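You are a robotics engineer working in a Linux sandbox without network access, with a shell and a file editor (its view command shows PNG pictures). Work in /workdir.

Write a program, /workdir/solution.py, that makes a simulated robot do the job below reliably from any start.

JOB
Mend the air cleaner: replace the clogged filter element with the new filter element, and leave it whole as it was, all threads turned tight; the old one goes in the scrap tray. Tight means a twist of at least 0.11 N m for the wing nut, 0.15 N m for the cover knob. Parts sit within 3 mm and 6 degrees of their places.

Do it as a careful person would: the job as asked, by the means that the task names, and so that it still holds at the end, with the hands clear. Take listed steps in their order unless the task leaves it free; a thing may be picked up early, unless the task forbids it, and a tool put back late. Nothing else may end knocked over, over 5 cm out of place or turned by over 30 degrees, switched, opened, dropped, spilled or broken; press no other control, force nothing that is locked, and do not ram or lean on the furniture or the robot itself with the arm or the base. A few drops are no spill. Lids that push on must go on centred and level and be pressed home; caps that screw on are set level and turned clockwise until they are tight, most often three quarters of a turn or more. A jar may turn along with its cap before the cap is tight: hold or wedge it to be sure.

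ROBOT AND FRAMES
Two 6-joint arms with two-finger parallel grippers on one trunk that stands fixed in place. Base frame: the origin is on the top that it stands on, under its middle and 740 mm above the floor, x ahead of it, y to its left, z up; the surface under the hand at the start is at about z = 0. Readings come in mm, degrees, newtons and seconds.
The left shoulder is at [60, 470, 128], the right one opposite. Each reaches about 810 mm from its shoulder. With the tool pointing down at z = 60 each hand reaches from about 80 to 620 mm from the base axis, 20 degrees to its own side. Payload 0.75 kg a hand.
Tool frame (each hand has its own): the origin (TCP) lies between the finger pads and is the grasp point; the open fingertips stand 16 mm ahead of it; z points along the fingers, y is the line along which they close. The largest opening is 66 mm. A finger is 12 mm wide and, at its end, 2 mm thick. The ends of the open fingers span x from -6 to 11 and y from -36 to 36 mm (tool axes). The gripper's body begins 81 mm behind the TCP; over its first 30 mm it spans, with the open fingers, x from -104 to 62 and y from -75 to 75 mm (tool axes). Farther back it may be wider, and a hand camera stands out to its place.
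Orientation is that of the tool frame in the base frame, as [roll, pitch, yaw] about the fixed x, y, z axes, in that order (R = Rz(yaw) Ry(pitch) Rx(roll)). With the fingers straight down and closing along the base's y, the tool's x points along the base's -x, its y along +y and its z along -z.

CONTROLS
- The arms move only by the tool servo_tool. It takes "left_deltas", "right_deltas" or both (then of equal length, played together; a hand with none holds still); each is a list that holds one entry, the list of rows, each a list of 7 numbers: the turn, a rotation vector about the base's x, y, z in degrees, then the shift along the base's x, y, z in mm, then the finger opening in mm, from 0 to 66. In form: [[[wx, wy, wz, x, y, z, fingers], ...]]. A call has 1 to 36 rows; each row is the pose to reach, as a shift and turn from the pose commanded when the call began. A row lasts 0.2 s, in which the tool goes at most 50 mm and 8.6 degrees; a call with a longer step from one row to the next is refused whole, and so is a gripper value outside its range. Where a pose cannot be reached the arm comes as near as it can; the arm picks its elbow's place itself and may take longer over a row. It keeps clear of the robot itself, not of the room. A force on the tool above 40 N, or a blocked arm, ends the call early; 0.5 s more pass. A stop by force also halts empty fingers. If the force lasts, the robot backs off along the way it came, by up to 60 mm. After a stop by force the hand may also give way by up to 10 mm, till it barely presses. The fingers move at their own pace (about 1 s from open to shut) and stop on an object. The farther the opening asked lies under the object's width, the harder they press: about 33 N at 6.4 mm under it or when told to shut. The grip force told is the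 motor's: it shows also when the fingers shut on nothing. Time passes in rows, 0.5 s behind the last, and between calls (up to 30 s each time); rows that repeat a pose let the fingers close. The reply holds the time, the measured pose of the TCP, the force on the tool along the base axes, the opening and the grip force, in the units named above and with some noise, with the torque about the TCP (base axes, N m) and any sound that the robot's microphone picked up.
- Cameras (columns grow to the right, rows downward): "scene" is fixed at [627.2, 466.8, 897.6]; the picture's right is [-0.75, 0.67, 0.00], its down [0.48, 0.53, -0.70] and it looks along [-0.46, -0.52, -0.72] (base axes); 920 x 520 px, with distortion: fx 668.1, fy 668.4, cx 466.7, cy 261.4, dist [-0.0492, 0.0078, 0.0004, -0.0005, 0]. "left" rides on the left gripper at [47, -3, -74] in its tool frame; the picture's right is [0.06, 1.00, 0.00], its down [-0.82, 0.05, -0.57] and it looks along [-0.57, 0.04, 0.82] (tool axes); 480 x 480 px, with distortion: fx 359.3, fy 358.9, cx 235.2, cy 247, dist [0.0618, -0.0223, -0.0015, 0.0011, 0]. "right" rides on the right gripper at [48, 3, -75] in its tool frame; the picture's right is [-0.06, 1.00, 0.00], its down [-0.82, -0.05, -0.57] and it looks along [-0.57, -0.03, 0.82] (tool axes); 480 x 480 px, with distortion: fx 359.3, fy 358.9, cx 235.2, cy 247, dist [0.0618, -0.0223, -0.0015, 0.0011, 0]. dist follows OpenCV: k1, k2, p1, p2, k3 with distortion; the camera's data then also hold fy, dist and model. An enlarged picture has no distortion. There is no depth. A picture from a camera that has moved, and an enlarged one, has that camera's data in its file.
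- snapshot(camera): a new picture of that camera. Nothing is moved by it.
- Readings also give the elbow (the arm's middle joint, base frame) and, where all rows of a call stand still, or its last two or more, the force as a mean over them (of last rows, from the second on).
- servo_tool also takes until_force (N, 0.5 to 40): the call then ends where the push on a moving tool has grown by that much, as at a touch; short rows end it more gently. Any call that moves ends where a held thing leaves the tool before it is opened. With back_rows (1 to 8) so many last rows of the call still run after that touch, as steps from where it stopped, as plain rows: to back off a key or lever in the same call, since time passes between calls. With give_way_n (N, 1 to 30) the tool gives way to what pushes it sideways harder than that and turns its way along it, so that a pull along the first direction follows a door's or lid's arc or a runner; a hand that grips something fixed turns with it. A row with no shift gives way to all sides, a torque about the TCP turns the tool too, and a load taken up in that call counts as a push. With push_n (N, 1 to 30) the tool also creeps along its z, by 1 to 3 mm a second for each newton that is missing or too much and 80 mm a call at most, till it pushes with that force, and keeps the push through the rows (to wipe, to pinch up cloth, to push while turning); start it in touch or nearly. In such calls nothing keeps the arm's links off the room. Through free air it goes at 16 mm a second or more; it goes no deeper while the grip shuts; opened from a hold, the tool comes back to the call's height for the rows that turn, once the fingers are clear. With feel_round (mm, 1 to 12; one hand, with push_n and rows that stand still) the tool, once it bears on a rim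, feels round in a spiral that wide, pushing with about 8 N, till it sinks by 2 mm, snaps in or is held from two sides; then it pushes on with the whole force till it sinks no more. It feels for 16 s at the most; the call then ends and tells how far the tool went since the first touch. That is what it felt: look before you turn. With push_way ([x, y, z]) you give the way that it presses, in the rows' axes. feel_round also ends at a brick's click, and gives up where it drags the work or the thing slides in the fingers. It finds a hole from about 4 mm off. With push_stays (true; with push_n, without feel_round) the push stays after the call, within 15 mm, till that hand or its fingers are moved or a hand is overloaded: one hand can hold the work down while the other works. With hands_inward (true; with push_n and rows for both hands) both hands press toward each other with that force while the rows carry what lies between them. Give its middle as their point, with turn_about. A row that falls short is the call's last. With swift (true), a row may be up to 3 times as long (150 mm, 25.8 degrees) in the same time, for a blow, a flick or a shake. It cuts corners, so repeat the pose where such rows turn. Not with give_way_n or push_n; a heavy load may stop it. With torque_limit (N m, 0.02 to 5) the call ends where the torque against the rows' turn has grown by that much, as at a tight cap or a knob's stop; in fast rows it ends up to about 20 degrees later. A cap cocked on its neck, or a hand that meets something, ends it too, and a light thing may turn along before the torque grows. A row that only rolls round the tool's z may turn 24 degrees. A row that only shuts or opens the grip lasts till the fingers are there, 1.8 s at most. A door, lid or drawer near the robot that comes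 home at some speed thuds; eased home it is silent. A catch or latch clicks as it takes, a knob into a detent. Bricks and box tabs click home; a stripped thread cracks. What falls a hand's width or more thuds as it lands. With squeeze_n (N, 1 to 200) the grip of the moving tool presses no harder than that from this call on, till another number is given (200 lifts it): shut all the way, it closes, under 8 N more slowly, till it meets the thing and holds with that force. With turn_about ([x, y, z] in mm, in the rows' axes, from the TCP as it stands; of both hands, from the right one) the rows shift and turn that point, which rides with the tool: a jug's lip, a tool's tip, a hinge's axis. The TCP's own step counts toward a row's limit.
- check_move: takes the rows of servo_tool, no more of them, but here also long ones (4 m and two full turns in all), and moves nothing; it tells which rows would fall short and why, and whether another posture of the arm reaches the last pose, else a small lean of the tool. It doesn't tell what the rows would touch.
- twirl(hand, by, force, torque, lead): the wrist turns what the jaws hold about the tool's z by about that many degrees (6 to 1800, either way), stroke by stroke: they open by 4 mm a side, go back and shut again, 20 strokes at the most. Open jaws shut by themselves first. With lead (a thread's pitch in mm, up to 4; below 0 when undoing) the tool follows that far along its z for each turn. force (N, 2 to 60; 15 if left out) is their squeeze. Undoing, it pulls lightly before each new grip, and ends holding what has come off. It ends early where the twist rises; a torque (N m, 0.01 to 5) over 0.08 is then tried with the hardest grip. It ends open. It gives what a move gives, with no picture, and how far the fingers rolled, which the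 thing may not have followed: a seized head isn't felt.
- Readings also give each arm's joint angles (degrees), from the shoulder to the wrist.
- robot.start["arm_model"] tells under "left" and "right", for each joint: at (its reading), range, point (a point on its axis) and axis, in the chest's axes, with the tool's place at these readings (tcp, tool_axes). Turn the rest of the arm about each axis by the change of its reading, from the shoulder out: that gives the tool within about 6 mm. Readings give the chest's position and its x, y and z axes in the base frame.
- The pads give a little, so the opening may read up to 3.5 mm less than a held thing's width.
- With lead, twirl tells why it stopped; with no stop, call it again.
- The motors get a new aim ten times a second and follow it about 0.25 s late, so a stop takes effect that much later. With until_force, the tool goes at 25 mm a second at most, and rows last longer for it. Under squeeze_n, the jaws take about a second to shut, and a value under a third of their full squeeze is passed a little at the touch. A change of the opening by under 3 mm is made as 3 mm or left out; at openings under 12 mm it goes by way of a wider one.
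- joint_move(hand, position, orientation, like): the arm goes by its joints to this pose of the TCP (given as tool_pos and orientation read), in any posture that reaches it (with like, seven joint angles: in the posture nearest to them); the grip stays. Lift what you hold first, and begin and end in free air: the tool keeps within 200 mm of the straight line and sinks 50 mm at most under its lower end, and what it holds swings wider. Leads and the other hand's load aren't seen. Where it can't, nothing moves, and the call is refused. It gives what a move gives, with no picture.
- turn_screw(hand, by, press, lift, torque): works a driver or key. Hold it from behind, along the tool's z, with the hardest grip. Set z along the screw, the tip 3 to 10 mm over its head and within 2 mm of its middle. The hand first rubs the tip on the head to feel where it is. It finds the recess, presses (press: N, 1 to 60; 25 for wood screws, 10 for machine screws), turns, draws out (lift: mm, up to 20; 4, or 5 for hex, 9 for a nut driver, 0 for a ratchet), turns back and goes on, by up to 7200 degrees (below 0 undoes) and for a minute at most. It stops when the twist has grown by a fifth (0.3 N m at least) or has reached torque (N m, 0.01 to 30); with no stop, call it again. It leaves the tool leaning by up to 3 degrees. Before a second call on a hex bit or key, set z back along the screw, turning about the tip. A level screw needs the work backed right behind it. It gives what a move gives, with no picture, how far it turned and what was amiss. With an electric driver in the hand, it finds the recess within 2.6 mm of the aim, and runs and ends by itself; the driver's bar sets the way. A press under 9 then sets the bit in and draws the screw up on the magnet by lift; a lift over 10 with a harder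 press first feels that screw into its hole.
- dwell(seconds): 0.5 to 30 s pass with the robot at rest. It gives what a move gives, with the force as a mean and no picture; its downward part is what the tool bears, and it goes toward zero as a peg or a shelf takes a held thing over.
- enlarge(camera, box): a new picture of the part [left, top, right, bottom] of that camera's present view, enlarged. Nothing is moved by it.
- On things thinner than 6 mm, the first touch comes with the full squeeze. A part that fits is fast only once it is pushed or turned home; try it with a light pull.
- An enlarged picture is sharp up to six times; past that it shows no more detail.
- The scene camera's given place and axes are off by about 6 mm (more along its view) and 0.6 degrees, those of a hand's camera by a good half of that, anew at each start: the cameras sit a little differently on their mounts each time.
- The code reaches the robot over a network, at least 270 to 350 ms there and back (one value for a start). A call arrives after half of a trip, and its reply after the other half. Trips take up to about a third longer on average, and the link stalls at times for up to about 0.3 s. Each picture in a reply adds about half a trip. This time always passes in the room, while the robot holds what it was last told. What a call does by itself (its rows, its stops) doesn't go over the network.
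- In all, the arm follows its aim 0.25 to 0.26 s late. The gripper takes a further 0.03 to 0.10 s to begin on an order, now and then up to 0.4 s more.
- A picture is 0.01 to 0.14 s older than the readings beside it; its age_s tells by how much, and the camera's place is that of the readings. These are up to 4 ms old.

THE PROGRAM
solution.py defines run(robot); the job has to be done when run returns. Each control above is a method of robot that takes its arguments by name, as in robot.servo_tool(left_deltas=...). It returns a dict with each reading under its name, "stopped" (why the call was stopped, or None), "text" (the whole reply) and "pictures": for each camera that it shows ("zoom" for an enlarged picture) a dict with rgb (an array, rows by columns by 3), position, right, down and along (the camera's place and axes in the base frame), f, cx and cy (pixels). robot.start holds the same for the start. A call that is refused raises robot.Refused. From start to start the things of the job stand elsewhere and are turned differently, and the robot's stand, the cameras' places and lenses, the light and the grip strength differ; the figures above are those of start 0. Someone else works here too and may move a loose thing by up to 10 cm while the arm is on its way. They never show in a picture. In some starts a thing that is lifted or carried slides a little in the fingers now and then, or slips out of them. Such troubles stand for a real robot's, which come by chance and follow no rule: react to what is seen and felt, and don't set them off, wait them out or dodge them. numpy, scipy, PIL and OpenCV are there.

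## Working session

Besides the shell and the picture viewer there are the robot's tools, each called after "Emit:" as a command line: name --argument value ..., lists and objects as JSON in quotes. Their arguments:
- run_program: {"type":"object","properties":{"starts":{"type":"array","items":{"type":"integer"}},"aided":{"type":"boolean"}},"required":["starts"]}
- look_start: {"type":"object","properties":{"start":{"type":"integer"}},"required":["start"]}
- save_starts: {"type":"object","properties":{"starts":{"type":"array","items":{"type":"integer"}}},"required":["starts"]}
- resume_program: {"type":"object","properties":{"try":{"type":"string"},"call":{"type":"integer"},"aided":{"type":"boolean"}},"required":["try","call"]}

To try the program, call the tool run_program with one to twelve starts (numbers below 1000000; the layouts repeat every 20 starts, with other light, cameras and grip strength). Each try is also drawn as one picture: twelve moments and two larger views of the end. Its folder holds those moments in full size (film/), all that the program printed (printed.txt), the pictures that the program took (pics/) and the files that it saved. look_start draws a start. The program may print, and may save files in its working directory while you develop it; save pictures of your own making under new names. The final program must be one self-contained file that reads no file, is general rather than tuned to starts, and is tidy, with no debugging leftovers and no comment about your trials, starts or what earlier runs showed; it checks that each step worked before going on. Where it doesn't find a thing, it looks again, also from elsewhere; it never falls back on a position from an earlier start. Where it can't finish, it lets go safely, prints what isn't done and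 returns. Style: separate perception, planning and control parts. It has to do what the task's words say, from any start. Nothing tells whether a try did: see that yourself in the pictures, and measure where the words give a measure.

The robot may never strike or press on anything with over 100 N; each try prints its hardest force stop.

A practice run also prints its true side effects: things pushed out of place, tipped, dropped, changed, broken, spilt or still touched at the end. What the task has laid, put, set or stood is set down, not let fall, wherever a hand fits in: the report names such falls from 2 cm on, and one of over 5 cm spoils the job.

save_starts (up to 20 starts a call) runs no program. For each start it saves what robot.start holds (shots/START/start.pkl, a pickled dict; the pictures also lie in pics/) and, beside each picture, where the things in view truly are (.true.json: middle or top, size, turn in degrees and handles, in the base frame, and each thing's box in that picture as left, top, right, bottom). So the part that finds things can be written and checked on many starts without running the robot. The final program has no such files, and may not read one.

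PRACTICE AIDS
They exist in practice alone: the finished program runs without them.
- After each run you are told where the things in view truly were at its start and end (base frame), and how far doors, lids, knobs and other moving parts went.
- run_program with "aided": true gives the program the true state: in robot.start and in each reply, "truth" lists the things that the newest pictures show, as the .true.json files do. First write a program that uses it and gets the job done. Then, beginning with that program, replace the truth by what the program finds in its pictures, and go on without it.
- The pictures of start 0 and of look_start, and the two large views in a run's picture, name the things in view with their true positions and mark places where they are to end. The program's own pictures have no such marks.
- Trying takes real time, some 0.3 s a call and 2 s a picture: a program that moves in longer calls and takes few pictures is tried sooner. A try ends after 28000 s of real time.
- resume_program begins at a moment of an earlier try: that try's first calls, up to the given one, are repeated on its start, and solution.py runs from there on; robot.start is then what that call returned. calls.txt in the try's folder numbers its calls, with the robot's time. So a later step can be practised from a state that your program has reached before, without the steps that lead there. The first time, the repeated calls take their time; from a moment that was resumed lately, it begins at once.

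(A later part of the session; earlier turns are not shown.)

```bash
cd /workdir && cat src/d_plan.py src/e_chain.py src/f_arm.py
```

```text
# ======================================================================
# Planning: free room on the bench
# ======================================================================

CELL = 5
CORNER = np.array([-300, -750])
TALL = 500.0


def hand_boxes(opening):
    """The room that a hand needs: least x, greatest x, half width (hand's axes) and height of the underside."""
    return [(-10, 10, opening / 2 + 8, -17), (-17, 15, opening / 2 + 18, 5), (-28, 24, opening / 2 + 34, 30),
            (20, 85, 32, 55), (-108, 60, 78, 76)]


def bench_opening(part):
    return min(66.0, part.width + 24)


class Bench:
    """A map of heights. Where no bare wood has been seen, something tall is taken to stand."""

    def __init__(self):
        self.cells = np.moveaxis(np.mgrid[:200, :300], 0, -1) * CELL + CORNER
        self.bare = np.zeros(self.cells.shape[:2], bool)
        self.things = {}

    def add_view(self, view):
        points = np.c_[self.cells.reshape(-1, 2), np.zeros(self.bare.size)]
        pixels = view.pixels(points).astype(np.float32).reshape(self.cells.shape)
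        wood = cv2.remap(view.likeness("wood"), pixels, None, cv2.INTER_LINEAR) > 0.5
        steep = np.linalg.norm(self.cells - view.camera[:2, 3], axis=2) < 1.8 * view.camera[2, 3]
        self.bare |= cv2.morphologyEx((wood & steep).astype(np.uint8), cv2.MORPH_OPEN, np.ones((3, 3))) > 0

    def _footprint(self, points):
        mask = np.zeros(self.bare.shape, np.uint8)
        cv2.fillConvexPoly(mask, cv2.convexHull(np.round((points[:, :2] - CORNER)[:, ::-1] / CELL).astype(np.int32)), 1)
        return mask

    def put(self, name, shape):
        """Note a thing. The bench counts as bare under it and right around it."""
        self.things[name] = shape
        self.bare |= cv2.dilate(self._footprint(corners_of(shape)), np.ones((9, 9))) > 0

    def obstacles(self, without=None):
        """Points (x, y, height) of all that is not bare."""
        bare = cv2.morphologyEx(self.bare.astype(np.uint8), cv2.MORPH_CLOSE, np.ones((7, 7)))
        heights = np.where(bare, 0.0, TALL)
        for name, shape in self.things.items():
            for piece in shape if name != without else []:
                heights = np.maximum(heights, self._footprint(piece.points) * piece.points[:, 2].max())
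        return np.c_[self.cells[heights > 0], heights[heights > 0]]


def clearance(obstacles, hand, boxes):
    """The least sideways distance from the boxes of a hand to what stands higher than their undersides."""
    near = obstacles[np.abs(obstacles[:, :2] - hand[:2, 3]).max(axis=1) < 180]
    x, y = ((near[:, :2] - hand[:2, 3]) @ hand[:2, :2]).T
    return min(np.min(np.maximum.reduce([low - x, x - high, np.abs(y) - half])[near[:, 2] > hand[2, 3] + underside],
                      initial=60.0) for low, high, half, underside in boxes)


def plan_grip(obstacles, arm, part, where, wanted):
    """The hand's pose for a part at that place: as clear as can be, and near the wanted heading."""
    position = where[:3, 3] + [0, 0, part.hold]
    headings = yaw_of(where) + np.array([0, 180]) if part.period == 180 else wanted + np.arange(-90, 91, 15)
    hands = [downward(position, heading) for heading in headings]
    return max((hand for hand in hands if abs(arm.twist(hand)) < 160), key=lambda hand: (
        min(15.0, clearance(obstacles, hand, hand_boxes(bench_opening(part))))
        - abs(wrapped(heading_of(hand) - wanted)) / 30))


def plan_place(obstacles, arms, part, heading, near):
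    """A roomy place for a part, close to a point, where each of the arms can take it."""
    length, width, _ = np.ptp(corners_of(part.shape), axis=0)
    room = 60 if part.height > 60 else 35
    outline = [(-length / 2, length / 2, width / 2, -TALL)]
    positions = np.array([[x, y, 0.0] for x in range(40, 500, 10) for y in range(-400, 401, 10)])
    best, best_score = None, -np.inf
    for position in positions[np.argsort(np.linalg.norm(positions - near, axis=1))]:
        distance = norm(position - near)
        if -distance < best_score:
            break
        top = position + [0, 0, part.hold + 66]
        if any(arm.reach_left(top) < 8 or norm((top - arm.shoulder)[:2]) < 210 for arm in arms):
            continue
        hands = [downward(position + [0, 0, part.hold], arm.bearing(top) + wrapped(heading - arm.bearing(top), 180))
                 for arm in arms]
        free = min(clearance(obstacles, hand, hand_boxes(bench_opening(part))) for hand in hands)
        apart = clearance(obstacles, hands[0], outline)
        score = 20 * min(0, free - 15) + 8 * min(0, apart - room) - distance
        if free > 0 and apart > 8 and score > best_score:
            best, best_score = upright(position, heading), score
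    if best is None:
        raise Trouble(f"there is no room for the {part.name}")
    return best


# ======================================================================
# Control: one arm
# ======================================================================

JOINTS = [0, 1, 3, 4, 5, 6]  # those of the readings that move
SWING, SHOULDER, ELBOW, WRIST = 0, 1, 2, [3, 4, 5]
PADS = pose([3.0, 0, 0])  # the middle of the pads in the tool's axes; "hand" poses are those of this point


class Chain:
    """Kinematics of one arm."""

    def __init__(self, start, side):
        model = start["arm_model"][side]
        chest = pose(start["chest position"], axes_of(start["chest axes"]))
        self.zero = np.array(model["at"])[JOINTS]
        self.points = carried(chest, np.array(model["point"])[JOINTS])
        self.axes = np.array(model["axis"])[JOINTS] @ chest[:3, :3].T
        self.axes /= np.linalg.norm(self.axes, axis=1, keepdims=True)
        self.hand = chest @ pose(model["tcp"], axes_of(model["tool_axes"])) @ PADS
        self.span = norm(self.points[2] - self.points[1]) + norm(self.points[4] - self.points[2])
        self.hand_length = norm(self.hand[:3, 3] - self.points[4])

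    def forward(self, angles):
        """The hand's pose, and its step for one degree of each joint."""
        link, axes, points = np.eye(4), [], []
        for axis, point, angle in zip(self.axes, self.points, angles - self.zero):
            axes.append(link[:3, :3] @ axis)
            points.append(carried(link, point))
            spin = turn(axis * angle)
            link = link @ pose(point - spin @ point, spin)
        hand = link @ self.hand
        shifts = np.radians(np.cross(axes, hand[:3, 3] - np.array(points)))
        return hand, np.vstack([shifts.T, np.array(axes).T])

    def solve(self, hand, guess):
        """Joint angles near the guess for a hand pose."""
        angles = np.array(guess, float)
        for _ in range(30):
            reached, slopes = self.forward(angles)
            step = np.linalg.lstsq(slopes, gap(reached, hand), rcond=1e-6)[0]
            angles += step * min(1.0, 20 / (np.abs(step).max() + 1e-9))
            if np.abs(step).max() < 1e-3:
                break
        return angles


class Arm:
    """Moves one hand in true coordinates, against the errors of its readings and the friction of its joints.

    A joint sticks while its aim leads it by between sag - slack and sag + slack degrees.
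    """

    def __init__(self, robot, side):
        self.robot, self.side = robot, side
        self.chain = Chain(robot.start, side)
        self._note(robot.start)
        self.sag = np.array([0, -0.55, 0, 0, -0.8, 0.1])
        self.slack = np.array([0.15, 0.85, 0.4, 0.08, 0.22, 0.12])
        self.ways = np.zeros(6)
        self.drag = {1: [6.0], -1: [4.0]}
        self.command = downward(self.read[:3, 3], 0) if tilt_of(self.read) < 2 else self.read
        self.opening = self.width
        self.errors = np.zeros(13)
        self.told_mount = inverse(self.read) @ View(robot.start["pictures"][side]).camera
        self.mount = None
        self.gains = None
        self.part, self.held = None, None

    def _note(self, reply):
        def reading(name):
            return np.array(reply[f"{self.side}_{name}"], float)

        axes = Rotation.from_euler("xyz", reading("orientation"), degrees=True).as_matrix()
        self.read = pose(reading("tool_pos"), axes) @ PADS
        self.angles = self.chain.solve(self.read, reading("joint angles")[JOINTS])
        self.width = float(reading("width"))
        self.force = reading("contact_force")
        self.torque = reading("torque")
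        self.stopped = reply["stopped"]

    def true_pose(self, angles, errors=None):
        """The hand's true pose at joint angles as they are read."""
        errors = self.errors if errors is None else errors
        hand = nudged(self.chain.forward(angles + errors[:6])[0], errors[6:9])
        return hand @ pose([*errors[9:11], 0], turn([*errors[11:13], 0]))

    @property
    def hand(self):
        return self.true_pose(self.angles)

    @property
    def shoulder(self):
        return self.chain.points[1] + self.errors[6:9]

    def bearing(self, position):
        """The direction from the shoulder to a position."""
        x, y, _ = position - self.shoulder
        return np.degrees(np.arctan2(y, x))

    def twist(self, hand):
        return wrapped(heading_of(hand) - self.bearing(hand[:3, 3]))

    def reach_left(self, position):
        """How much farther the arm could stretch with the fingers straight down at a position."""
        return self.chain.span - norm(position + [0, 0, self.chain.hand_length] - self.shoulder)

    def within_reach(self, hand):
        """The pose, drawn toward the shoulder as far as needed."""
        inward = -3 * along(self.bearing(hand[:3, 3]))
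        for _ in range(100):
            if self.reach_left(hand[:3, 3]) < 8:
                hand = nudged(hand, inward)
        return hand

    def fit_errors(self, sightings):
        """Explain sightings (joint angles, true pose) by offsets of the joints, the base and the hand."""
        spread = np.r_[[3] * 6, 25, 25, 3, 1, 1, 0.3, 0.3]

        def misses(errors):
            gaps = [gap(self.true_pose(angles, errors), true) for angles, true in sightings]
            return np.r_[np.ravel(gaps / np.repeat([0.3, 0.12], 3)), errors / spread]

        self.errors = least_squares(misses, self.errors, loss="soft_l1", f_scale=2, x_scale=spread).x

    def _angles_for(self, hand, guess):
        """Joint angles, as they will read, for a true pose."""
        plain = hand @ inverse(pose([*self.errors[9:11], 0], turn([*self.errors[11:13], 0])))
        return self.chain.solve(nudged(plain, -self.errors[6:9]), guess + self.errors[:6]) - self.errors[:6]

    def _aim(self, angles):
        return self.chain.forward(angles)[0]

    def _lag(self):
        return self.chain.solve(self.command, self.angles) - self.angles

    def play(self, commands, **options):
        """Run through commanded poses. Tells whether the rows ran to their end."""
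        rows, last = [], self.command @ inverse(PADS)
        for command in commands:
            step = gap(last, command @ inverse(PADS))
            count = int(max(norm(step[:3]) / 48, norm(step[3:]) / (25 if options.get("swift") else 8.4))) + 1
            rows += [nudged(last, step * (k + 1) / count) for k in range(count)]
            last = rows[-1]
        for first in range(0, len(rows), 36):
            start = self.command @ inverse(PADS)
            deltas = [[*np.roll(gap(start, row), 3).tolist(), float(self.opening)] for row in rows[first:first + 36]]
            self._note(self.robot.servo_tool(**{f"{self.side}_deltas": [deltas]}, **options))
            self.command = rows[first:first + 36][-1] @ PADS
            if self.stopped:
                self.command = self._aim(self.angles + np.clip(0, self.sag - self.slack, self.sag + self.slack))
                break
        if self.part and (self.width < self.part.width - 6 or "left the tool" in (self.stopped or "")):
            part, self.part = self.part, None
            raise Trouble(f"the {part.name} left the fingers")
        return not self.stopped

    def _follow(self, hands, **options):
        """Go through true poses, leading each joint by its friction."""
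        commands, angles = [], self.angles
        for hand in hands:
            earlier, angles = angles, self._angles_for(hand, angles)
            self.ways = np.clip((angles - earlier) / 0.06, -1, 1)
            commands.append(self._aim(angles + self.sag + self.ways * self.slack))
        return self.play(commands, **options)

    def travel(self, *hands, opening=None, pace=7):
        """Go through free air by way of these poses, never rolling the wrist through its end stop."""
        self.opening = self.opening if opening is None else opening
        path = [self.hand]
        for end in hands:
            start = path[-1]
            leans = [inverse(downward(p[:3, 3], heading_of(p))) @ p for p in (start, end)]
            lean = gap(*leans)[3:]
            swing = self.twist(end) - self.twist(start) + wrapped(self.bearing(end[:3, 3]) - self.bearing(start[:3, 3]))
            count = int(max(norm(end[:3, 3] - start[:3, 3]) / 30, (abs(swing) + norm(lean)) / pace)) + 1
            path += [downward(start[:3, 3] * (1 - share) + end[:3, 3] * share, heading_of(start) + swing * share)
                     @ nudged(leans[0], np.r_[0, 0, 0, lean * share]) for share in np.arange(1, count + 1) / count]
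        if not self._follow(path[1:], swift=pace > 8):
            raise Trouble(f"the {self.side} hand was stopped on its way")

    def _slopes(self):
        return self.chain.forward(self.angles + self.errors[:6])[1]

    def _turns(self, shift, joints):
        """Turns of only these joints for a short step, true in place and as near as can be in direction."""
        weights, turns = np.repeat([1, 0.2], 3), np.zeros(6)
        turns[joints] = np.linalg.lstsq(self._slopes()[:, joints] * weights[:, None], shift * weights, rcond=None)[0]
        return turns

    def _step(self, turns, ways=None):
        """Turn the joints a little. One that has stuck so far keeps part of the lead that it had."""
        self.ways = np.sign(turns) * (np.abs(turns) > 0.04) if ways is None else ways
        edge = self.sag + self.ways * self.slack
        beyond = self._lag() - edge
        return self.play([self._aim(self.angles + turns + edge + 0.6 * beyond * (self.ways * beyond >= 0))])

    def _learn_friction(self, way):
        """After a rise (way 1) or descent (-1) through free air, note the joints' lag and the force that it shows as."""
        miss = np.abs(self.ways) * (self._lag() - self.sag - self.ways * self.slack)
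        self.sag = self.sag + 0.4 * miss
        self.slack = np.clip(self.slack + 0.1 * self.ways * miss, 0.05, 1.5)
        if np.all((self.ways * self._slopes()[2] * way)[[SHOULDER, ELBOW]] > 0):
            self.drag[way] = self.drag[way][-6:] + [-way * self.force[2]]

    def hover(self, target, height):
        """Come down the last 21 mm to a height over the target, with the hand set true, ready to glide."""
        for above in (14, 7, 0):
            shift = gap(self.hand, nudged(target, [0, 0, height + above]))
            shift[2] = min(shift[2], -3)
            turns = self._turns(shift, [SWING, SHOULDER, ELBOW, *WRIST])
            if self._step(turns if abs(turns[SWING]) > 0.15 else self._turns(shift, [SHOULDER, ELBOW, *WRIST])):
                self._learn_friction(-1)

    def rise(self, height):
        """Go straight up through free air."""
        count = int(height / 12) + 1
        if self._follow([nudged(self.hand, [0, 0, height * (k + 1) / count]) for k in range(count)]):
            self._learn_friction(1)

    def glide(self, target, longest=7.0, force=5.0):
        """Rise or sink to a pose in steps that each make up for the sideways error of the last.

        Shoulder and elbow never turn back, so that their friction shows as a steady force.
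        Returns how far short of the target's height the hand was held up by a force beyond that, or 0.
        """
        way = int(np.sign(target[2, 3] - self.hand[2, 3]))
        for count in range(60):
            error = gap(self.hand, target)
            left = error[2] * way
            if left < 0.7:
                return 0.0
            if count and -way * self.force[2] > np.median(self.drag[way]) + force:
                break
            shift = np.r_[np.clip(error[:2], -3, 3), way * left / np.ceil(left / longest), 0.4 * error[3:5], error[5]]
            onward = way * np.sign(self._slopes()[2])
            turns = self._turns(shift, [SHOULDER, ELBOW, *WRIST])
            turns = self._turns(shift, [j for j in (SHOULDER, ELBOW) if turns[j] * onward[j] > 0] + WRIST)
            ways = np.sign(turns) * (np.abs(turns) > 0.04)
            ways[[SHOULDER, ELBOW]] = onward[[SHOULDER, ELBOW]]
            if not self._step(turns, ways):
                break
        return max(0.0, (target[2, 3] - self.hand[2, 3]) * way)

    def trim(self, target, within=0.45):
        """Bring the hand right over or under a pose by the wrist alone, which has the least friction."""
        for _ in range(8):
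            error = gap(self.hand, target) * [1, 1, 0, 0, 0, 1]
            if norm(error[:2]) < within:
                return
            self._step(self._turns(error, WRIST))

    def dip(self, depth):
        """Sink by the shoulder alone; at the shoulder's height that leads straight down. Returns the depth reached."""
        start = self.hand[2, 3]
        for _ in range(3):
            left = depth - start + self.hand[2, 3]
            if left > 2:
                self._step(np.eye(6)[SHOULDER] * -min(left, 5) / self._slopes()[2, SHOULDER])
        return start - self.hand[2, 3]

    def relax(self):
        """Stop pushing on whatever the hand touches."""
        self.play([self._aim(self.angles + self.sag)])

    def grip(self, opening, squeeze=200):
        self.opening = opening
        self.play([self.command], squeeze_n=squeeze)

    def grasp(self, part, where):
        """Shut the fingers on a part that lies at that pose."""
        self.grip(0, part.squeeze)
        if abs(self.width - part.width) > 3:
            raise Trouble(f"the fingers missed the {part.name}")
        held = inverse(self.hand) @ where
        yaw = yaw_of(where) - heading_of(self.hand)
        yaw = yaw - wrapped(yaw, 180) if part.flat else yaw if part.period else 0
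        self.part, self.held = part, pose(held[:3, 3] * [1, 0, 1], np.diag([-1.0, 1.0, -1.0]) @ turn([0, 0, yaw]))

    def pose_for(self, where, heading):
        """The hand's pose, near that heading, that brings the held part to a place."""
        spin = heading - heading_of(where @ inverse(self.held))
        spin -= wrapped(spin, 180) if self.part.flat else 0
        return where @ upright([0, 0, 0], spin) @ inverse(self.held)

    @property
    def load(self):
        """The pose of the held part."""
        return self.hand @ self.held

    def release(self, opening):
        self.part = None
        self.relax()
        self.grip(opening)

    def roll(self, axis, angle, rise=0.0, press=0.0, pace=7.5, **options):
        """Turn the hand about an upright axis, anticlockwise as seen from above, aiming press mm too low."""
        start, count = self.hand, int(abs(angle) / pace) + 1
        return self._follow([
            pose(axis + turn([0, 0, angle * share]) @ (start[:3, 3] - axis) + [0, 0, rise * share - press],
                 turn([0, 0, angle * share]) @ start[:3, :3])
            for share in np.arange(1, count + 1) / count], swift=pace > 8, **options)

    def wind(self, angle):
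        """Turn the hand's aim clockwise a little further. Returns the torque against that."""
        self.play([self.command @ pose(axes=turn([0, 0, angle]))])
        return self.torque[2]

    def look(self):
        """A view from the hand's camera, with the fingers masked."""
        view = View(self.robot.snapshot(camera=self.side)["pictures"][self.side], self.gains)
        self.gains = view.gains
        self.read = view.camera @ inverse(self.told_mount)
        self.angles = self.chain.solve(self.read, self.angles)
        if self.mount is None:
            self.mount = fit_mount(view, self.told_mount, self.width)
        view.camera = self.hand @ self.mount
        view.hide(placed(fingers(self.width) + finger_roots(self.width), self.hand))
        return view
```

```bash
cd /workdir && cat src/g_job.py
```

```text
# ======================================================================
# The job
# ======================================================================

CLOSED = stack(COVER, KNOB)
LOOSELY = (10, 10, 10, 3, 3, 6)
CLEAR_HEIGHT = 140.0


class Job:
    def __init__(self, robot):
        self.robot = robot
        self.arms = [Arm(robot, side) for side in ("left", "right")]
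        self.bench = Bench()
        self.places = {}
        self.loosened = {KNOB: 0.0, NUT: 0.0}
        self.handover = self.sleeve = None
        self.arm = self.helper = self.cleaner = self.axis = self.heading = self.tray = None

    # ---- Moving about ----

    def withdraw(self, arm):
        """Take a hand to its own side of the bench."""
        self.fly(arm, self.station(arm, 160, 90, 45))

    @staticmethod
    def station(arm, ahead, inward, swing):
        side = np.sign(arm.shoulder[1])
        return downward(arm.shoulder + [ahead, -side * inward, 170], -side * swing)

    def fly(self, arm, hand, opening=None):
        """Go to a pose by way of a height at which the hand and its load clear everything."""
        start = arm.hand
        height = CLEAR_HEIGHT + (arm.part.hold if arm.part else 25)
        route = []
        if norm((hand - start)[:2, 3]) > 15 or abs(arm.twist(hand) - arm.twist(start)) > 15:
            route = [arm.within_reach(nudged(end, [0, 0, height - end[2, 3]]))
                     for end in (start, hand) if end[2, 3] < height - 2]
        arm.travel(*route, hand, opening=opening)

    def approach(self, arm, hand, height, opening=None):
        self.fly(arm, nudged(hand, [0, 0, height + 21]), opening)
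        arm.hover(hand, height)

    def lookouts(self, arm):
        """Views of an arm's half of the bench."""
        for ahead, inward in ((110, 80), (280, 90), (250, 300), (90, 270)):
            self.fly(arm, self.station(arm, ahead, inward, 90), 66)
            yield arm.look()
        self.withdraw(arm)

    def glances(self):
        yield View(self.robot.snapshot(camera="scene")["pictures"]["scene"])
        for arm in self.arms:
            yield from self.lookouts(arm)

    # ---- Getting to know the bench ----

    def survey(self):
        """Find the things, share out the work between the arms and learn the arms' errors."""
        for arm in self.arms:
            self.withdraw(arm)
        cleaner = spare = None
        for view in self.glances():
            cleaner = find(view, CLOSED, "red", 180, spread=LOOSELY) if cleaner is None else cleaner
            spare = find(view, NEW_ELEMENT.shape, "orange", 180, spread=LOOSELY) if spare is None else spare
            if cleaner is not None and spare is not None:
                break
        else:
            raise Trouble("the air cleaner or the new filter element is nowhere to be seen")
        self.axis = cleaner[:3, 3] * [1, 1, 0]
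        self.cleaner = upright(self.axis, yaw_of(cleaner))
        self.arm, self.helper = sorted(self.arms, key=lambda arm: -min(
            arm.reach_left(self.axis), arm.reach_left(spare[:3, 3])))
        self.heading = self.facing(self.arm)
        self.bench.put("cleaner", placed(CLOSED, self.cleaner))
        self.note(NEW_ELEMENT, spare)
        for arm in self.arms:
            self.withdraw(arm)
        for arm in (self.helper, self.arm):
            self.calibrate(arm)
            for view in self.lookouts(arm):
                self.bench.add_view(view)
                self.note(NEW_ELEMENT, find(view, NEW_ELEMENT.shape, "orange", 180))
                self.note_tray(find(view, TRAY, "grey", 180, self.tray))
        if self.tray is None:
            raise Trouble("the scrap tray is nowhere to be seen")
        self.bench.things["post"] = placed(POST, pose(self.arm.errors[6:9]))
        self.handover = plan_place(self.bench.obstacles(), self.arms, OLD_ELEMENT, self.heading, self.axis * [1, 0, 0])
        self.bench.put(OLD_ELEMENT.name, placed(OLD_ELEMENT.shape, self.handover))

    def facing(self, arm):
        """The heading along the cleaner's long side that leads away from an arm's shoulder."""
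        bearing = arm.bearing(self.axis)
        return bearing + wrapped(yaw_of(self.cleaner) - bearing, 180)

    def sweep(self):
        """The least and greatest heading of a screwing stroke. They keep the wrist off its stops and the post."""
        bearing = self.arm.bearing(self.axis)
        middle = bearing - np.clip(bearing, -65, 65)
        return middle - 90, middle + 90

    def calibrate(self, arm):
        """Look at the cleaner from several sides and fit the arm's errors to how it shows."""
        ahead, side = self.facing(arm), np.sign(arm.shoulder[1])
        posts = [(0, 110, 215), (25, 180, 185), (-25, 170, 185)]
        if arm is self.arm:
            posts += [(-45, 45, 190), (0, 20, 172), (70, 25, 185), (120, 40, 185), (155, 20, 172)]
        sightings = []
        for swing, back, z in posts:
            heading = ahead + side * swing
            self.fly(arm, arm.within_reach(downward(self.axis - back * along(heading) + [0, 0, z], heading)), 66)
            view = arm.look()
            seen = locate(view, CLOSED, self.cleaner, 15 if len(sightings) > 1 else 70, 0 if sightings else 30, LOOSELY)
            if convincing(seen):
                sightings.append((arm.angles, self.cleaner @ inverse(seen.pose) @ arm.hand))
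                arm.fit_errors(sightings)
                view.camera = arm.hand @ arm.mount
                self.bench.add_view(view)
        if len(sightings) < 0.6 * len(posts):
            raise Trouble(f"the {arm.side} hand's camera does not make out the air cleaner")

    def note(self, part, where):
        if where is not None:
            self.places[part] = where
            self.bench.put(part.name, placed(part.shape, where))

    def note_tray(self, where):
        if where is not None:
            self.tray = where
            self.bench.put("tray", placed(TRAY, where))

    # ---- Seeing where a part is ----

    def see_on_bench(self, arm, part):
        """Look for a part where it was last seen, or else anywhere in the view."""
        view, last = arm.look(), self.places[part]
        seen = locate(view, part.shape, last, 12, part.period)
        where = seen.pose if convincing(seen) else find(view, part.shape, part.colour, part.period, last)
        if where is None:
            raise Trouble(f"the {part.name} is not where it was")
        self.note(part, where)

    def see_on_stud(self, part, z):
        """The pose of a part that should sit on the stud at about that height."""
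        view = self.arm.look()
        view.hide(placed(stud(z + (8 if part is NUT else part.height)), self.cleaner))
        seen = locate(view, part.shape, nudged(self.cleaner, [0, 0, z]), 4, 0 if part.flat else part.period,
                      (1.5, 1.5, 1.5, 0.5, 0.5, 4))
        if not convincing(seen) or norm(seen.pose[:3, 3] - self.axis - [0, 0, z]) > 5:
            raise Trouble(f"the {part.name} is not in its place")
        return seen.pose

    def see_held(self, arm):
        """Measure how the held part lies in the fingers."""
        part = arm.part
        view = arm.look()
        seen = locate(view, part.shape, arm.load, 6, 0 if part.flat else min(part.period, 72),
                      (3, 1, 2, 0.5, 2, 1 if part.flat else 6))
        if not convincing(seen):
            raise Trouble(f"the {part.name} lies askew in the fingers")
        arm.held = inverse(arm.hand) @ seen.pose

    def search(self, part, near):
        """Find a part that has gone astray on the bench."""
        for arm in (self.arm, self.helper):
            for view in self.lookouts(arm):
                where = find(view, part.shape, part.colour, part.period, near)
                if where is not None:
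                    self.withdraw(arm)
                    return self.note(part, where)
        raise Trouble(f"the {part.name} is nowhere to be seen")

    # ---- On the bench ----

    def pick(self, arm, part):
        """Take a part from the bench."""
        def plan():
            return plan_grip(self.bench.obstacles(part.name), arm, part, self.places[part], self.facing(arm))

        for _ in range(4):
            aim = plan()
            self.approach(arm, aim, 40, bench_opening(part))
            self.see_on_bench(arm, part)
            hand = plan_grip(self.bench.obstacles(part.name), arm, part, self.places[part], heading_of(aim))
            if norm(gap(aim, hand)[:3]) < 8 and abs(gap(aim, hand)[5]) < 10:
                break
        if arm.glide(nudged(hand, [0, 0, 6]), longest=9) > 0:
            raise Trouble(f"the fingers ran into something at the {part.name}")
        if arm.glide(nudged(hand, [0, 0, -2 if part is WASHER else 0]), longest=3, force=3) > 0:
            arm.relax()
        self.see_on_bench(arm, part)
        if norm((self.places[part] - arm.hand)[:2, 3]) > 4:
            raise Trouble(f"the {part.name} has been moved")
        arm.grasp(part, self.places[part])
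        self.bench.things.pop(part.name)
        del self.places[part]
        arm.rise(arm.hand[2, 3] + 40)

    def set_down(self, arm, where):
        """Stand the held part at a place and let go of it."""
        part = arm.part
        heading = heading_of(plan_grip(self.bench.obstacles(part.name), arm, part, where, self.facing(arm)))
        self.approach(arm, arm.pose_for(where, heading), 20)
        self.see_held(arm)
        hand = arm.pose_for(where, heading)
        if arm.glide(nudged(hand, [0, 0, 7])) > 0:
            raise Trouble(f"something is in the way of the {part.name}")
        arm.glide(nudged(hand, [0, 0, -8]), longest=3, force=3.5)
        self.note(part, pose([*arm.load[:2, 3], where[2, 3]], turn([0, 0, yaw_of(arm.load)])))
        arm.release(bench_opening(part))
        arm.rise(arm.hand[2, 3] + 40)
        self.see_on_bench(arm, part)

    def park(self, arm):
        part = arm.part
        self.set_down(arm, self.handover if part is OLD_ELEMENT else plan_place(
            self.bench.obstacles(), [arm], part, self.heading, self.axis - 60 * along(self.heading)))

    # ---- On the stud ----

    def height_of(self, part):
        return part.seat + PITCH * np.clip(self.loosened.get(part, 0) / 360, 0, 6.5)

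    def over_stud(self, part, heading):
        return downward(self.axis + [0, 0, self.height_of(part) + part.hold], heading)

    def grasp_on_stud(self, part):
        hand = self.over_stud(part, self.heading)
        self.approach(self.arm, hand, 28, part.opening)
        where = self.see_on_stud(part, part.seat)
        hand[:2, 3] = (hand[:2, 3] + where[:2, 3]) / 2
        self.arm.glide(nudged(hand, [0, 0, 7]))
        if self.arm.glide(hand, longest=3.5) > 3:
            raise Trouble(f"the fingers ran into something at the {part.name}")
        self.arm.grasp(part, upright([*where[:2, 3], part.seat], yaw_of(where)))

    def grasp_to_turn(self, part, way):
        """Take a fresh hold of the knob or the nut, to turn it anticlockwise (way 1) or clockwise (-1)."""
        arm, start = self.arm, self.sweep()[way < 0]
        hand = self.over_stud(part, start)
        if norm((hand - arm.hand)[:3, 3]) > 15:
            self.approach(arm, hand, 14, part.opening)
        else:
            arm.travel(nudged(hand, [0, 0, 12]), pace=20)
        where = upright(self.axis + [0, 0, self.height_of(part)], start)
        if part is NUT:
            wings = yaw_of(self.see_on_stud(NUT, where[2, 3]))
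            heading = start + way * max(-10, (way * (wings - start) + 20) % 180 - 20)
            hand, where = self.over_stud(part, heading), upright(where[:3, 3], wings)
            if abs(heading - start) > 8:
                arm.travel(nudged(hand, [0, 0, 16]), pace=20)
            arm.grip(23)
        if arm.glide(hand, longest=4) > 3.5:
            raise Trouble(f"the fingers ran into something at the {part.name}")
        arm.grasp(part, where)

    def follows_pull(self):
        return self.arm.glide(nudged(self.arm.hand, [0, 0, 5]), longest=2, force=5) == 0

    def unscrew(self, part):
        """Turn a part until it comes free, and keep hold of it."""
        arm = self.arm
        for _ in range(30):
            self.grasp_to_turn(part, 1)
            angle = self.sweep()[1] - self.sweep_heading()
            if not arm.roll(self.axis, angle, PITCH * angle / 360, pace=15):
                raise Trouble(f"the hand was stopped while it turned the {part.name}")
            self.loosened[part] += angle
            if self.loosened[part] > 1500 and self.follows_pull():
                return
            arm.release(part.opening)
        raise Trouble(f"the {part.name} does not come off")

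    def sweep_heading(self):
        return self.arm.bearing(self.axis) + self.arm.twist(self.arm.hand)

    def lift_off(self):
        arm = self.arm
        top = arm.pose_for(nudged(self.cleaner, [0, 0, STUD_TIP + 9]), heading_of(arm.hand))
        if arm.glide(top, longest=8, force=10) > 3:
            raise Trouble(f"the {arm.part.name} sticks on the stud")

    def slide_on(self, part, heading, rest, place):
        """Lower the held part over the stud to its resting height, feeling round where it catches."""
        arm, gate = self.arm, STUD_TIP - part.bore

        def hand(z, offset=np.zeros(3)):
            return arm.pose_for(nudged(place, offset + [0, 0, z]), heading)

        for _ in range(3):
            aim = hand(gate)
            self.approach(arm, aim, 13)
            self.see_held(arm)
            if norm(gap(aim, hand(gate))) < 4:
                break
        for count in range(15):
            offset = 0.85 * np.sqrt(count) * along(137.5 * count)
            if count:
                arm.glide(hand(arm.load[2, 3] + 8, offset), longest=8)
            arm.glide(hand(rest - 5, offset), longest=3.5, force=4)
            if arm.load[2, 3] < rest + 3:
                return
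        raise Trouble(f"the {part.name} does not go on")

    def screw_tight(self, part):
        arm, (end, _) = self.arm, self.sweep()
        for _ in range(30):
            fresh = arm.part is not None
            if not fresh:
                self.grasp_to_turn(part, -1)
            start = self.sweep_heading()
            pace = 5 if self.loosened[part] < 560 else 7.5 if fresh else 15
            ran = arm.roll(self.axis, end - start, PITCH * (end - start) / 360, 3 if fresh else 0, pace, torque_limit=0.12)
            tight = not ran and self.wind_up(part, end - 10)
            if fresh and part is KNOB and self.follows_pull():
                raise Trouble("the cover knob has not caught its thread")
            self.loosened[part] -= start - self.sweep_heading()
            arm.release(part.opening)
            if tight:
                return
        raise Trouble(f"the {part.name} does not get tight")

    def wind_up(self, part, end):
        """Turn on in small steps. Tells whether the twist has come to well over what counts as tight."""
        peak = 0.0
        while self.sweep_heading() > end:
            torque = self.arm.wind(4)
            peak = max(peak, torque)
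            if peak > TIGHT[part] + 0.19 or (peak > TIGHT[part] + 0.1 and torque < 0.6 * peak):
                return True
        return False

    # ---- The steps ----

    def remove(self, part):
        if part not in self.places:
            if part in TIGHT:
                self.unscrew(part)
            else:
                self.grasp_on_stud(part)
            self.lift_off()
            self.park(self.arm)

    def see_sleeve(self):
        self.approach(self.arm, downward(self.axis - 15 * along(self.heading) + [0, 0, 125], self.heading), 0, 66)
        view = self.arm.look()
        view.hide(placed(stud(26), self.cleaner))
        seen = locate(view, SLEEVE.shape, nudged(self.cleaner, [0, 0, SLEEVE.seat]), 6, 0, (3, 3, 0.5, 0.3, 0.3, 3))
        self.sleeve = seen.pose if convincing(seen) else self.cleaner

    def install(self, part):
        arm = self.arm
        if part in self.places:
            place = self.cleaner
            if part is NEW_ELEMENT:
                self.see_sleeve()
                off = (self.sleeve - self.cleaner)[:3, 3] * [1, 1, 0]
                place = upright(self.axis + off * min(1, 1.2 / max(norm(off), 0.1)), yaw_of(self.sleeve))
            self.pick(arm, part)
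            self.slide_on(part, self.sweep()[1] if part in TIGHT else self.heading, self.height_of(part), place)
        if part in TIGHT:
            self.screw_tight(part)
            self.loosened[part] = 0.0
        elif arm.part:
            arm.release(part.opening)
        arm.rise(arm.hand[2, 3] + 35)
        self.see_on_stud(part, part.seat)

    def scrap(self, part):
        arm = self.helper
        self.withdraw(self.arm)
        self.pick(arm, part)
        self.set_down(arm, upright([*self.tray[:2, 3], TRAY_FLOOR], yaw_of(self.tray)))

    def recover(self, part):
        """After a mishap: free the hand and find out where the part is."""
        raise Trouble("no recovery")

    def attempt(self, step, part):
        for tries_left in range(5, -1, -1):
            try:
                return step(part)
            except Trouble:
                if not tries_left:
                    raise
                self.recover(part)

    def mend(self):
        self.survey()
        for part in (KNOB, COVER, NUT, WASHER, SEAL, OLD_ELEMENT):
            self.attempt(self.remove, part)
        for part in (NEW_ELEMENT, SEAL, WASHER, NUT, COVER, KNOB):
            self.attempt(self.install, part)
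        self.attempt(self.scrap, OLD_ELEMENT)
        for arm in self.arms:
            self.withdraw(arm)
```

```bash
cd /workdir && cat dev/hook.py dev/m_job.py dev/build.sh dev/dv.py dev/t_see.py dev/t_rec.py dev/x9.py
```

```text
# ---- dev hook ----
import pickle as _pk, sys as _sys
np.set_printoptions(precision=2, suppress=True, linewidth=200)
LOG=[]; _F=open('dev.txt','w'); RESUME=None; CUTAT=-1
def say(*a):
    print(' '.join(' '.join(str(x).split()) for x in a),file=_F,flush=True)
class Spy:
    def __init__(s,robot):
        s.r=robot; s.start=robot.start; s.Refused=robot.Refused; s.n=0; s.t=0; s.old=[]
        if RESUME:
            import glob
            rec=_pk.load(open(glob.glob('/workdir/runs/%s*/replies.pkl'%RESUME[0])[0],'rb')); s.start=rec[0]; s.old=rec[1:RESUME[1]+1]
        s.rec=[s.start]; s.truth=s.start.get('truth',[]); s.known={t['name']:t for t in s.truth}; SPY[:]=[s]
    def __getattr__(s,name):
        def f(**kw):
            if s.n==CUTAT and not CUT: CUT.append(1); say('===== cut'); raise Cut()
            r=s.old[s.n] if s.n<len(s.old) else getattr(s.r,name)(**kw)
            s.n+=1; s.rec.append(r)
            if 'truth' in r and r.get('pictures'): s.truth=r['truth']; s.known.update({t['name']:t for t in s.truth})
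            s.t=r.get('time',s.t); s.last=r
            return r
        return f
SPY=[]; CUT=[]
class Cut(BaseException): pass
def truth(robot,name):
    for t in robot.known.values():
        if name in t['name']: return t
def tr(robot,*names):
    for t in robot.truth:
        if any(n in t['name'] for n in names): say('   TRUE',t['name'],t.get('centre'),'yaw',t['yaw'],'tilt',t.get('tilt'),t.get('foot_top_z'))
_play=Arm.play
def play(s,rows,**o):
    ok=_play(s,rows,**o); T=s.hand; f=_sys._getframe(1); st=[]
    while f and len(st)<4 and f.f_code.co_name not in('run','<module>'):
        if f.f_code.co_name not in('_step','_follow'): st.append(f.f_code.co_name)
        f=f.f_back
    snd=[l for l in s.robot.last['text'].split('\n') if l and not l.startswith(('left_','right_','chest','time','stops so','stopped')) and 'joints allow' not in l]
    say(s.robot.n,'t%.0f'%s.robot.t,s.side[0],'<'.join(st[:3]),np.round(T[:3,3],1),'h%.0f'%heading_of(T),'tl%.1f'%tilt_of(T),'lag',np.round(s._lag()[[1,2,4]],1),'F',np.round(s.force).astype(int),'Tz',s.torque[2],'w',s.width,(s.stopped or '')[:110],snd or '')
    return ok
Arm.play=play
_look=Arm.look
def callers(k=3,skip=('_step','_follow','<genexpr>','<listcomp>')):
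    f=_sys._getframe(2); st=[]
    while f and len(st)<k and f.f_code.co_name not in('run','<module>'):
        if f.f_code.co_name not in skip: st.append(f.f_code.co_name)
        f=f.f_back
    return '<'.join(st)
def look(s):
    v=_look(s); v.n=s.robot.n
    LOG.append(dict(n=s.robot.n,side=s.side,truth=s.robot.last.get('truth'),camera=v.camera,mount=s.mount,hand=s.hand,read=s.read,width=s.width,by=callers(),tag=s.part.name if s.part else '',gains=v.gains,frame=frame(),seen=[]))
    return v
JOB=[]
def frame():
    """true frame -> the program's frame"""
    if not JOB or JOB[0].cleaner is None: return np.eye(4)
    if len(JOB)<2:
        t=truth(SPY[0],'cleaner cover')
        if not t: return np.eye(4)
        y=yaw_of(JOB[0].cleaner); JOB.append(JOB[0].cleaner@inverse(upright([*t['centre'][:2],0],y+wrapped(t['yaw']-y,180)))); say('frame',gap(np.eye(4),JOB[1]))
    return JOB[1]
PARTS=(KNOB,COVER,NUT,WASHER,SEAL,SLEEVE,OLD_ELEMENT,NEW_ELEMENT)
_locate=locate
def locate(view,shape,guess,*a,**k):
    r=_locate(view,shape,guess,*a,**k); p=next((p for p in PARTS if p.shape is shape),None)
    name=p.name if p else 'scrap tray' if shape is TRAY else 'stack'; t=truth(SPY[0],'cleaner cover' if name=='cover' else name) if SPY else None; d=''
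    if t and t in SPY[0].truth and r.support:
        h=(p.height if p else 30)/2; c=carried(inverse(frame()),carried(r.pose,[0,0,h])); per=p.period if p else 180
        d='ERR %s yaw %.1f tilt %.1f/%s'%(np.round(c-t['centre'],1),wrapped(yaw_of(inverse(frame())@r.pose)-t['yaw'],per) if per else 0,tilt_of(r.pose),t.get('tilt'))
    if r.support or 'find' not in callers(1): say('   SEE',name,callers(2),'c%.2f s%.2f v%.2f'%r[1:4],np.round(r.pose[:3,3],1),'moved',np.round(gap(guess,r.pose),1),d)
    if LOG and getattr(view,'n',0)==LOG[-1]['n']: LOG[-1]['seen'].append((name,guess,r.pose,r[1:3],a,k))
    return r
_ji=Job.__init__
def _j(s,robot): JOB[:]=[s]; _ji(s,robot)
Job.__init__=_j
_ti=Trouble.__init__
def _t(s,*a): say('!!! TROUBLE',callers(4),*a); Exception.__init__(s,*a)
Trouble.__init__=_t
TAG=['']
Arm.look=look
def save(): _pk.dump(LOG,open('log.pkl','wb')); JOB and _pk.dump(dict(bare=JOB[0].bench.bare,things={k:[tuple(p) for p in v] for k,v in JOB[0].bench.things.items()},errors=[a.errors for a in JOB[0].arms],cleaner=JOB[0].cleaner),open('bench.pkl','wb')); _pk.dump(SPY[0].rec,open('replies.pkl','wb'))
def run(robot):
    robot=Spy(robot)
    try:
        j=Job(robot); j.mend(); say('DONE')
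    except Trouble as t: say('FAILED',t)
    finally: save()
cd /workdir; cat src/[a-y]_*.py "$@" > solution.py
"""dev helpers on top of src"""
import sys,glob,json,pickle,os
sys.path.insert(0,'/workdir/dev')
for f in sorted(glob.glob('/workdir/src/[a-y]_*.py')): exec(compile(open(f).read(),f,'exec'),globals())
np.set_printoptions(precision=2, suppress=True, linewidth=200)
from mont import mont
def pic(f):
    d=json.load(open(f[:-4]+'.json')); d['rgb']=cv2.imread(f)[:,:,::-1].copy(); return d
def overlay(view,pieces,S=2,reach=3,box=None):
    im=cv2.resize(np.clip(view.rgb,0,255).astype(np.uint8)[:,:,::-1].copy(),None,fx=S,fy=S,interpolation=cv2.INTER_CUBIC)
    e=visible_edges(view,pieces)
    if len(e.piece):
        o=edge_offsets(view,pieces,e,reach)
        for p,n,d in zip(e.pixel,e.normal,o):
            q=lambda x: tuple(np.round(((x+.5)*S-.5)*8).astype(int))
            if np.isfinite(d): cv2.line(im,q(p),q(p+n*d*4),(0,255,255),1,cv2.LINE_AA,3)
            cv2.circle(im,q(p),8,(255,0,255) if np.isfinite(d) else (255,255,0),-1,cv2.LINE_AA,3)
    if box is not None: im=im[box[1]*S:box[3]*S,box[0]*S:box[2]*S]
    return im
def crop(view,pieces,size=300,pad=12):
    q=view.pixels(corners_of(pieces)); c=(q.max(0)+q.min(0))/2; r=int(min(240,(q.max(0)-q.min(0)).max()/2+pad)); S=3 if r<100 else 2 if r<170 else 1
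    return cv2.resize(cv2.getRectSubPix(overlay(view,pieces,S=S),(2*S*r,2*S*r),tuple(c*S)),(size,size),interpolation=cv2.INTER_AREA)
def view_of(e):
    v=View(e['pic'],e['gains']); v.camera=e['camera']; hand=e['hand'] if 'hand' in e else e['tool']@PADS
    v.hide(placed(fingers(e['width'])+finger_roots(e['width']),hand)); return v
def bundle(items,make,p0,sp,spv,rounds=(6,3,2,2),verbose=True):
    """items: list of (view,ctx,hidden); make(p,ctx,v)->pieces. Shared p, per-view v."""
    p0=np.array(p0,float); p=p0.copy(); sp=np.array(sp,float); spv=np.array(spv,float); V=[np.zeros(len(spv)) for _ in items]; n=len(p)
    for reach in rounds:
        H=np.diag(sp**-2.); g=-(p-p0)/sp**2; st=[]
        for k,(view,ctx) in enumerate(items):
            f=fit_outlines(view,lambda v:make(p,ctx,v),spv,(8,6,4,reach) if reach==rounds[0] else (reach,),V[k]); V[k]=f.values; st.append(f)
            if f.count<20: continue
            P=make(p,ctx,V[k]); e=visible_edges(view,P); o=edge_offsets(view,P,e,reach); s=np.isfinite(o)
            first=np.cumsum([0]+[len(x.points) for x in P])[e.piece]
            def out(x):
                c=view.pixels(np.vstack([q.points for q in make(x[:n],ctx,x[n:])])); sh=e.share[:,None]
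                return np.sum((c[first+e.start]*(1-sh)+c[first+e.end]*sh-e.pixel)*e.normal,1)[s]
            x=np.r_[p,V[k]]; J=np.array([out(x+.02*d)/.02 for d in np.eye(len(x))]).T; w=1/(1+(o[s]/(reach/3))**2)**2
            A=J.T*w@J; b=J.T*w@o[s]; A[n:,n:]+=np.diag(spv**-2.); b[n:]-=V[k]/spv**2
            Ai=np.linalg.inv(A[n:,n:]); H+=A[:n,:n]-A[:n,n:]@Ai@A[n:,:n]; g+=b[:n]-A[:n,n:]@Ai@b[n:]
        p=p+np.linalg.solve(H,g)
        if verbose: print('p',p,'err %.3f sup %.2f'%(np.median([f.error for f in st]),np.median([f.support for f in st])))
    if verbose: print('sd',np.sqrt(np.diag(np.linalg.inv(H))))
    return p,V,st
def toolpose(r,side): return pose(r[side+'_tool_pos'],Rotation.from_euler('xyz',r[side+'_orientation'],degrees=True).as_matrix())
def load(run):
    d=glob.glob('/workdir/runs/%s*'%run)[0]; L=pickle.load(open(d+'/log.pkl','rb')); R=pickle.load(open(d+'/replies.pkl','rb'))
    for e in L:
        e['pic']=R[e['n']]['pictures'][e['side']]; e['T']={t['name']:t for t in e['truth'] or []}
    return L
def sheet(ims,cols,w=None,labels=None,out='/tmp/a.png'):
    if w: ims=[cv2.resize(i,(w,int(i.shape[0]*w/i.shape[1])),interpolation=cv2.INTER_AREA if w<i.shape[1] else cv2.INTER_CUBIC) for i in ims]
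    h=max(i.shape[0] for i in ims); w=max(i.shape[1] for i in ims); S=np.zeros((h*((len(ims)+cols-1)//cols),w*cols,3),np.uint8)
    for k,i in enumerate(ims):
        y,x=k//cols*h,k%cols*w; S[y:y+i.shape[0],x:x+i.shape[1]]=i
        if labels: cv2.putText(S,str(labels[k]),(x+3,y+13),0,.42,(255,255,255),1,cv2.LINE_AA)
    if os.path.exists(out): os.remove(out)
    cv2.imwrite(out,S)
def bgr(e): return np.ascontiguousarray(e['pic']['rgb'][:,:,::-1])
def ortho(e,P,z,rx,ry,S=6,plane=None):
    """picture rectified on the level z of pose P, with 10 mm grid ticks"""
    v=View(e['pic'],e['gains']); xs=np.arange(-rx,rx,1/S); ys=np.arange(ry,-ry,-1/S); X,Y=np.meshgrid(xs,ys)
    pts=np.c_[X.ravel(),Y.ravel(),np.full(X.size,z)] if plane is None else np.c_[X.ravel(),np.zeros(X.size),Y.ravel()+z]
    px=v.pixels(carried(inverse(e['camera'])@P,pts)).reshape(*X.shape,2).astype(np.float32)
    im=np.clip(cv2.remap(v.rgb,px,None,cv2.INTER_CUBIC),0,255).astype(np.uint8)[:,:,::-1].copy()
    for x in range(-int(rx)//5*5,int(rx)+1,5):
        for y in range(-int(ry)//5*5,int(ry)+1,5): cv2.circle(im,(int((x+rx)*S),int((ry-y)*S)),2 if x%10==0 and y%10==0 else 1,(255,0,255) if x and y else (0,255,255),-1)
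    return im
"""redo the logged locate calls offline: t_see.py runprefix namepart callerpart [max]"""
from dv import *
NAMES={p.name:p for p in (KNOB,COVER,NUT,WASHER,SEAL,SLEEVE,OLD_ELEMENT,NEW_ELEMENT)}
ims=[];lab=[]; quiet=os.environ.get('Q')
for d in sorted(glob.glob('/workdir/runs/%s*'%sys.argv[1])):
    L=load(os.path.basename(d)+'/'[:0]) if False else None
    L=pickle.load(open(d+'/log.pkl','rb')); R=pickle.load(open(d+'/replies.pkl','rb')); C=pickle.load(open(d+'/bench.pkl','rb'))['cleaner']
    for e in L:
        e['pic']=R[e['n']]['pictures'][e['side']]; T={t['name']:t for t in e['truth'] or []}
        for name,guess,P,q,a,k in e['seen']:
            if sys.argv[2] not in name or sys.argv[3] not in e['by'] or name not in NAMES: continue
            p=NAMES[name]; v=view_of(e)
            if 'on_stud' in e['by'].split('<')[0]: v.hide(placed(stud(guess[2,3]+(8 if p is NUT else p.height)),C))
            if 'sleeve' in e['by'].split('<')[0]: v.hide(placed(stud(26),C))
            r=locate(v,p.shape,guess,*a,**k); t=T.get('air cleaner cover' if p is COVER else name); err=''
            if t: F=inverse(e['frame'])@r.pose; err='%s yaw %.1f tilt %.1f/%s'%(np.round(carried(F,[0,0,p.height/2])-t['centre'],1),wrapped(yaw_of(F)-t['yaw'],p.period) if p.period else 0,tilt_of(F),t.get('tilt'))
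            if not quiet or min(r[1:3])<float(quiet):
                print(d[-8:],e['n'],name[:8],e['by'].split('<')[0],'c%.2f s%.2f v%.2f'%r[1:],err)
                ims.append(crop(v,placed(p.shape,r.pose),260)); lab.append('%s %d c%.2f s%.2f'%(d[-7:],e['n'],*r[1:3]))
n=int(sys.argv[4]) if len(sys.argv)>4 else 12
if ims: ix=np.unique(np.linspace(0,len(ims)-1,n).astype(int)); sheet([ims[i] for i in ix],6,labels=[lab[i] for i in ix])
"""replay runs and record joint data of each play: t_rec.py RUN"""
import sys,cv2; sys.path.insert(0,'/workdir/dev')
from replay import *
for r in sorted(glob.glob('/workdir/runs/%s*'%sys.argv[1])):
    D=[]
    def patch(G):
        A=G['Arm']; p0=A.play
        def play(a,rows,**o):
            q0=a.angles; aim0=a._lag()+a.angles; aims=[a.chain.solve(x,q0) for x in rows] if len(rows)<8 else None
            r=p0(a,rows,**o)
            D.append(dict(n=a.robot.n,side=a.side,q0=q0,aim0=aim0,q=a.angles,aim=a._lag()+a.angles,aims=aims,rows=len(rows),by=G['callers'](4,('step','_step','_follow','play')),F=a.force,T=a.torque,hand=a.hand,part=a.part and a.part.name,stopped=a.stopped,sag=a.sag,strain=a.strain,J=a.chain.forward(a.angles)[1],t=a.robot.t))
            return r
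        A.play=play
    replay(r.split('/')[-1],patch); pickle.dump(D,open(r+'/joints.pkl','wb')); print(r,len(D))
def run(robot):
    robot=Spy(robot); rng=np.random.default_rng(1); out=[]
    try:
        j=Job(robot); c=np.array(truth(robot,'cleaner cover')['centre'])*[1,1,0]; yaw=truth(robot,'cleaner cover')['yaw']
        arm=j.arms[1 if yaw>0 else 0]; side=np.sign(arm.shoulder[1]); r=norm((c-arm.shoulder)[:2])
        p=arm.shoulder*[1,1,0]+r*along(-side*25); h=arm.bearing(p)+wrapped(yaw-arm.bearing(c),180)
        for k in range(9):
            hh=h+(0 if k%3 else side*170*0)
            arm.travel(downward(p+[*rng.uniform(-120,20,1),*rng.uniform(-60,60,1),170],h),opening=30)
            T=downward(p+[0,0,132],hh)
            arm.travel(nudged(T,[0,0,34])); arm.hover(T,13); e0=gap(arm.hand,T)
            T=nudged(T,[*rng.normal(0,.8,2),0])
            arm.glide(nudged(T,[0,0,5]),longest=4); e1=gap(arm.hand,T); n=robot.n
            arm.trim(T); e2=gap(arm.hand,T); n=robot.n-n; z=arm.hand[2,3]
            d=arm.dip(9); e3=gap(arm.hand,T); n1=robot.n
            left=arm.glide(nudged(T,[0,0,-50]),longest=3.5,force=4)
            say('RES',k,'hover',np.round(e0,1),'glide',np.round(e1[:3],1),'trim',n,np.round(e2[:2],1),'dip %.1f'%d,np.round(e3,1),'left %.1f'%left,'end',np.round(gap(arm.hand,T),1))
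            left=arm.glide(nudged(T,[0,0,-20]),longest=8,force=10)
            arm.rise(40)
        say('sag',arm.sag,arm.slack,arm.drag)
    finally: save()
```

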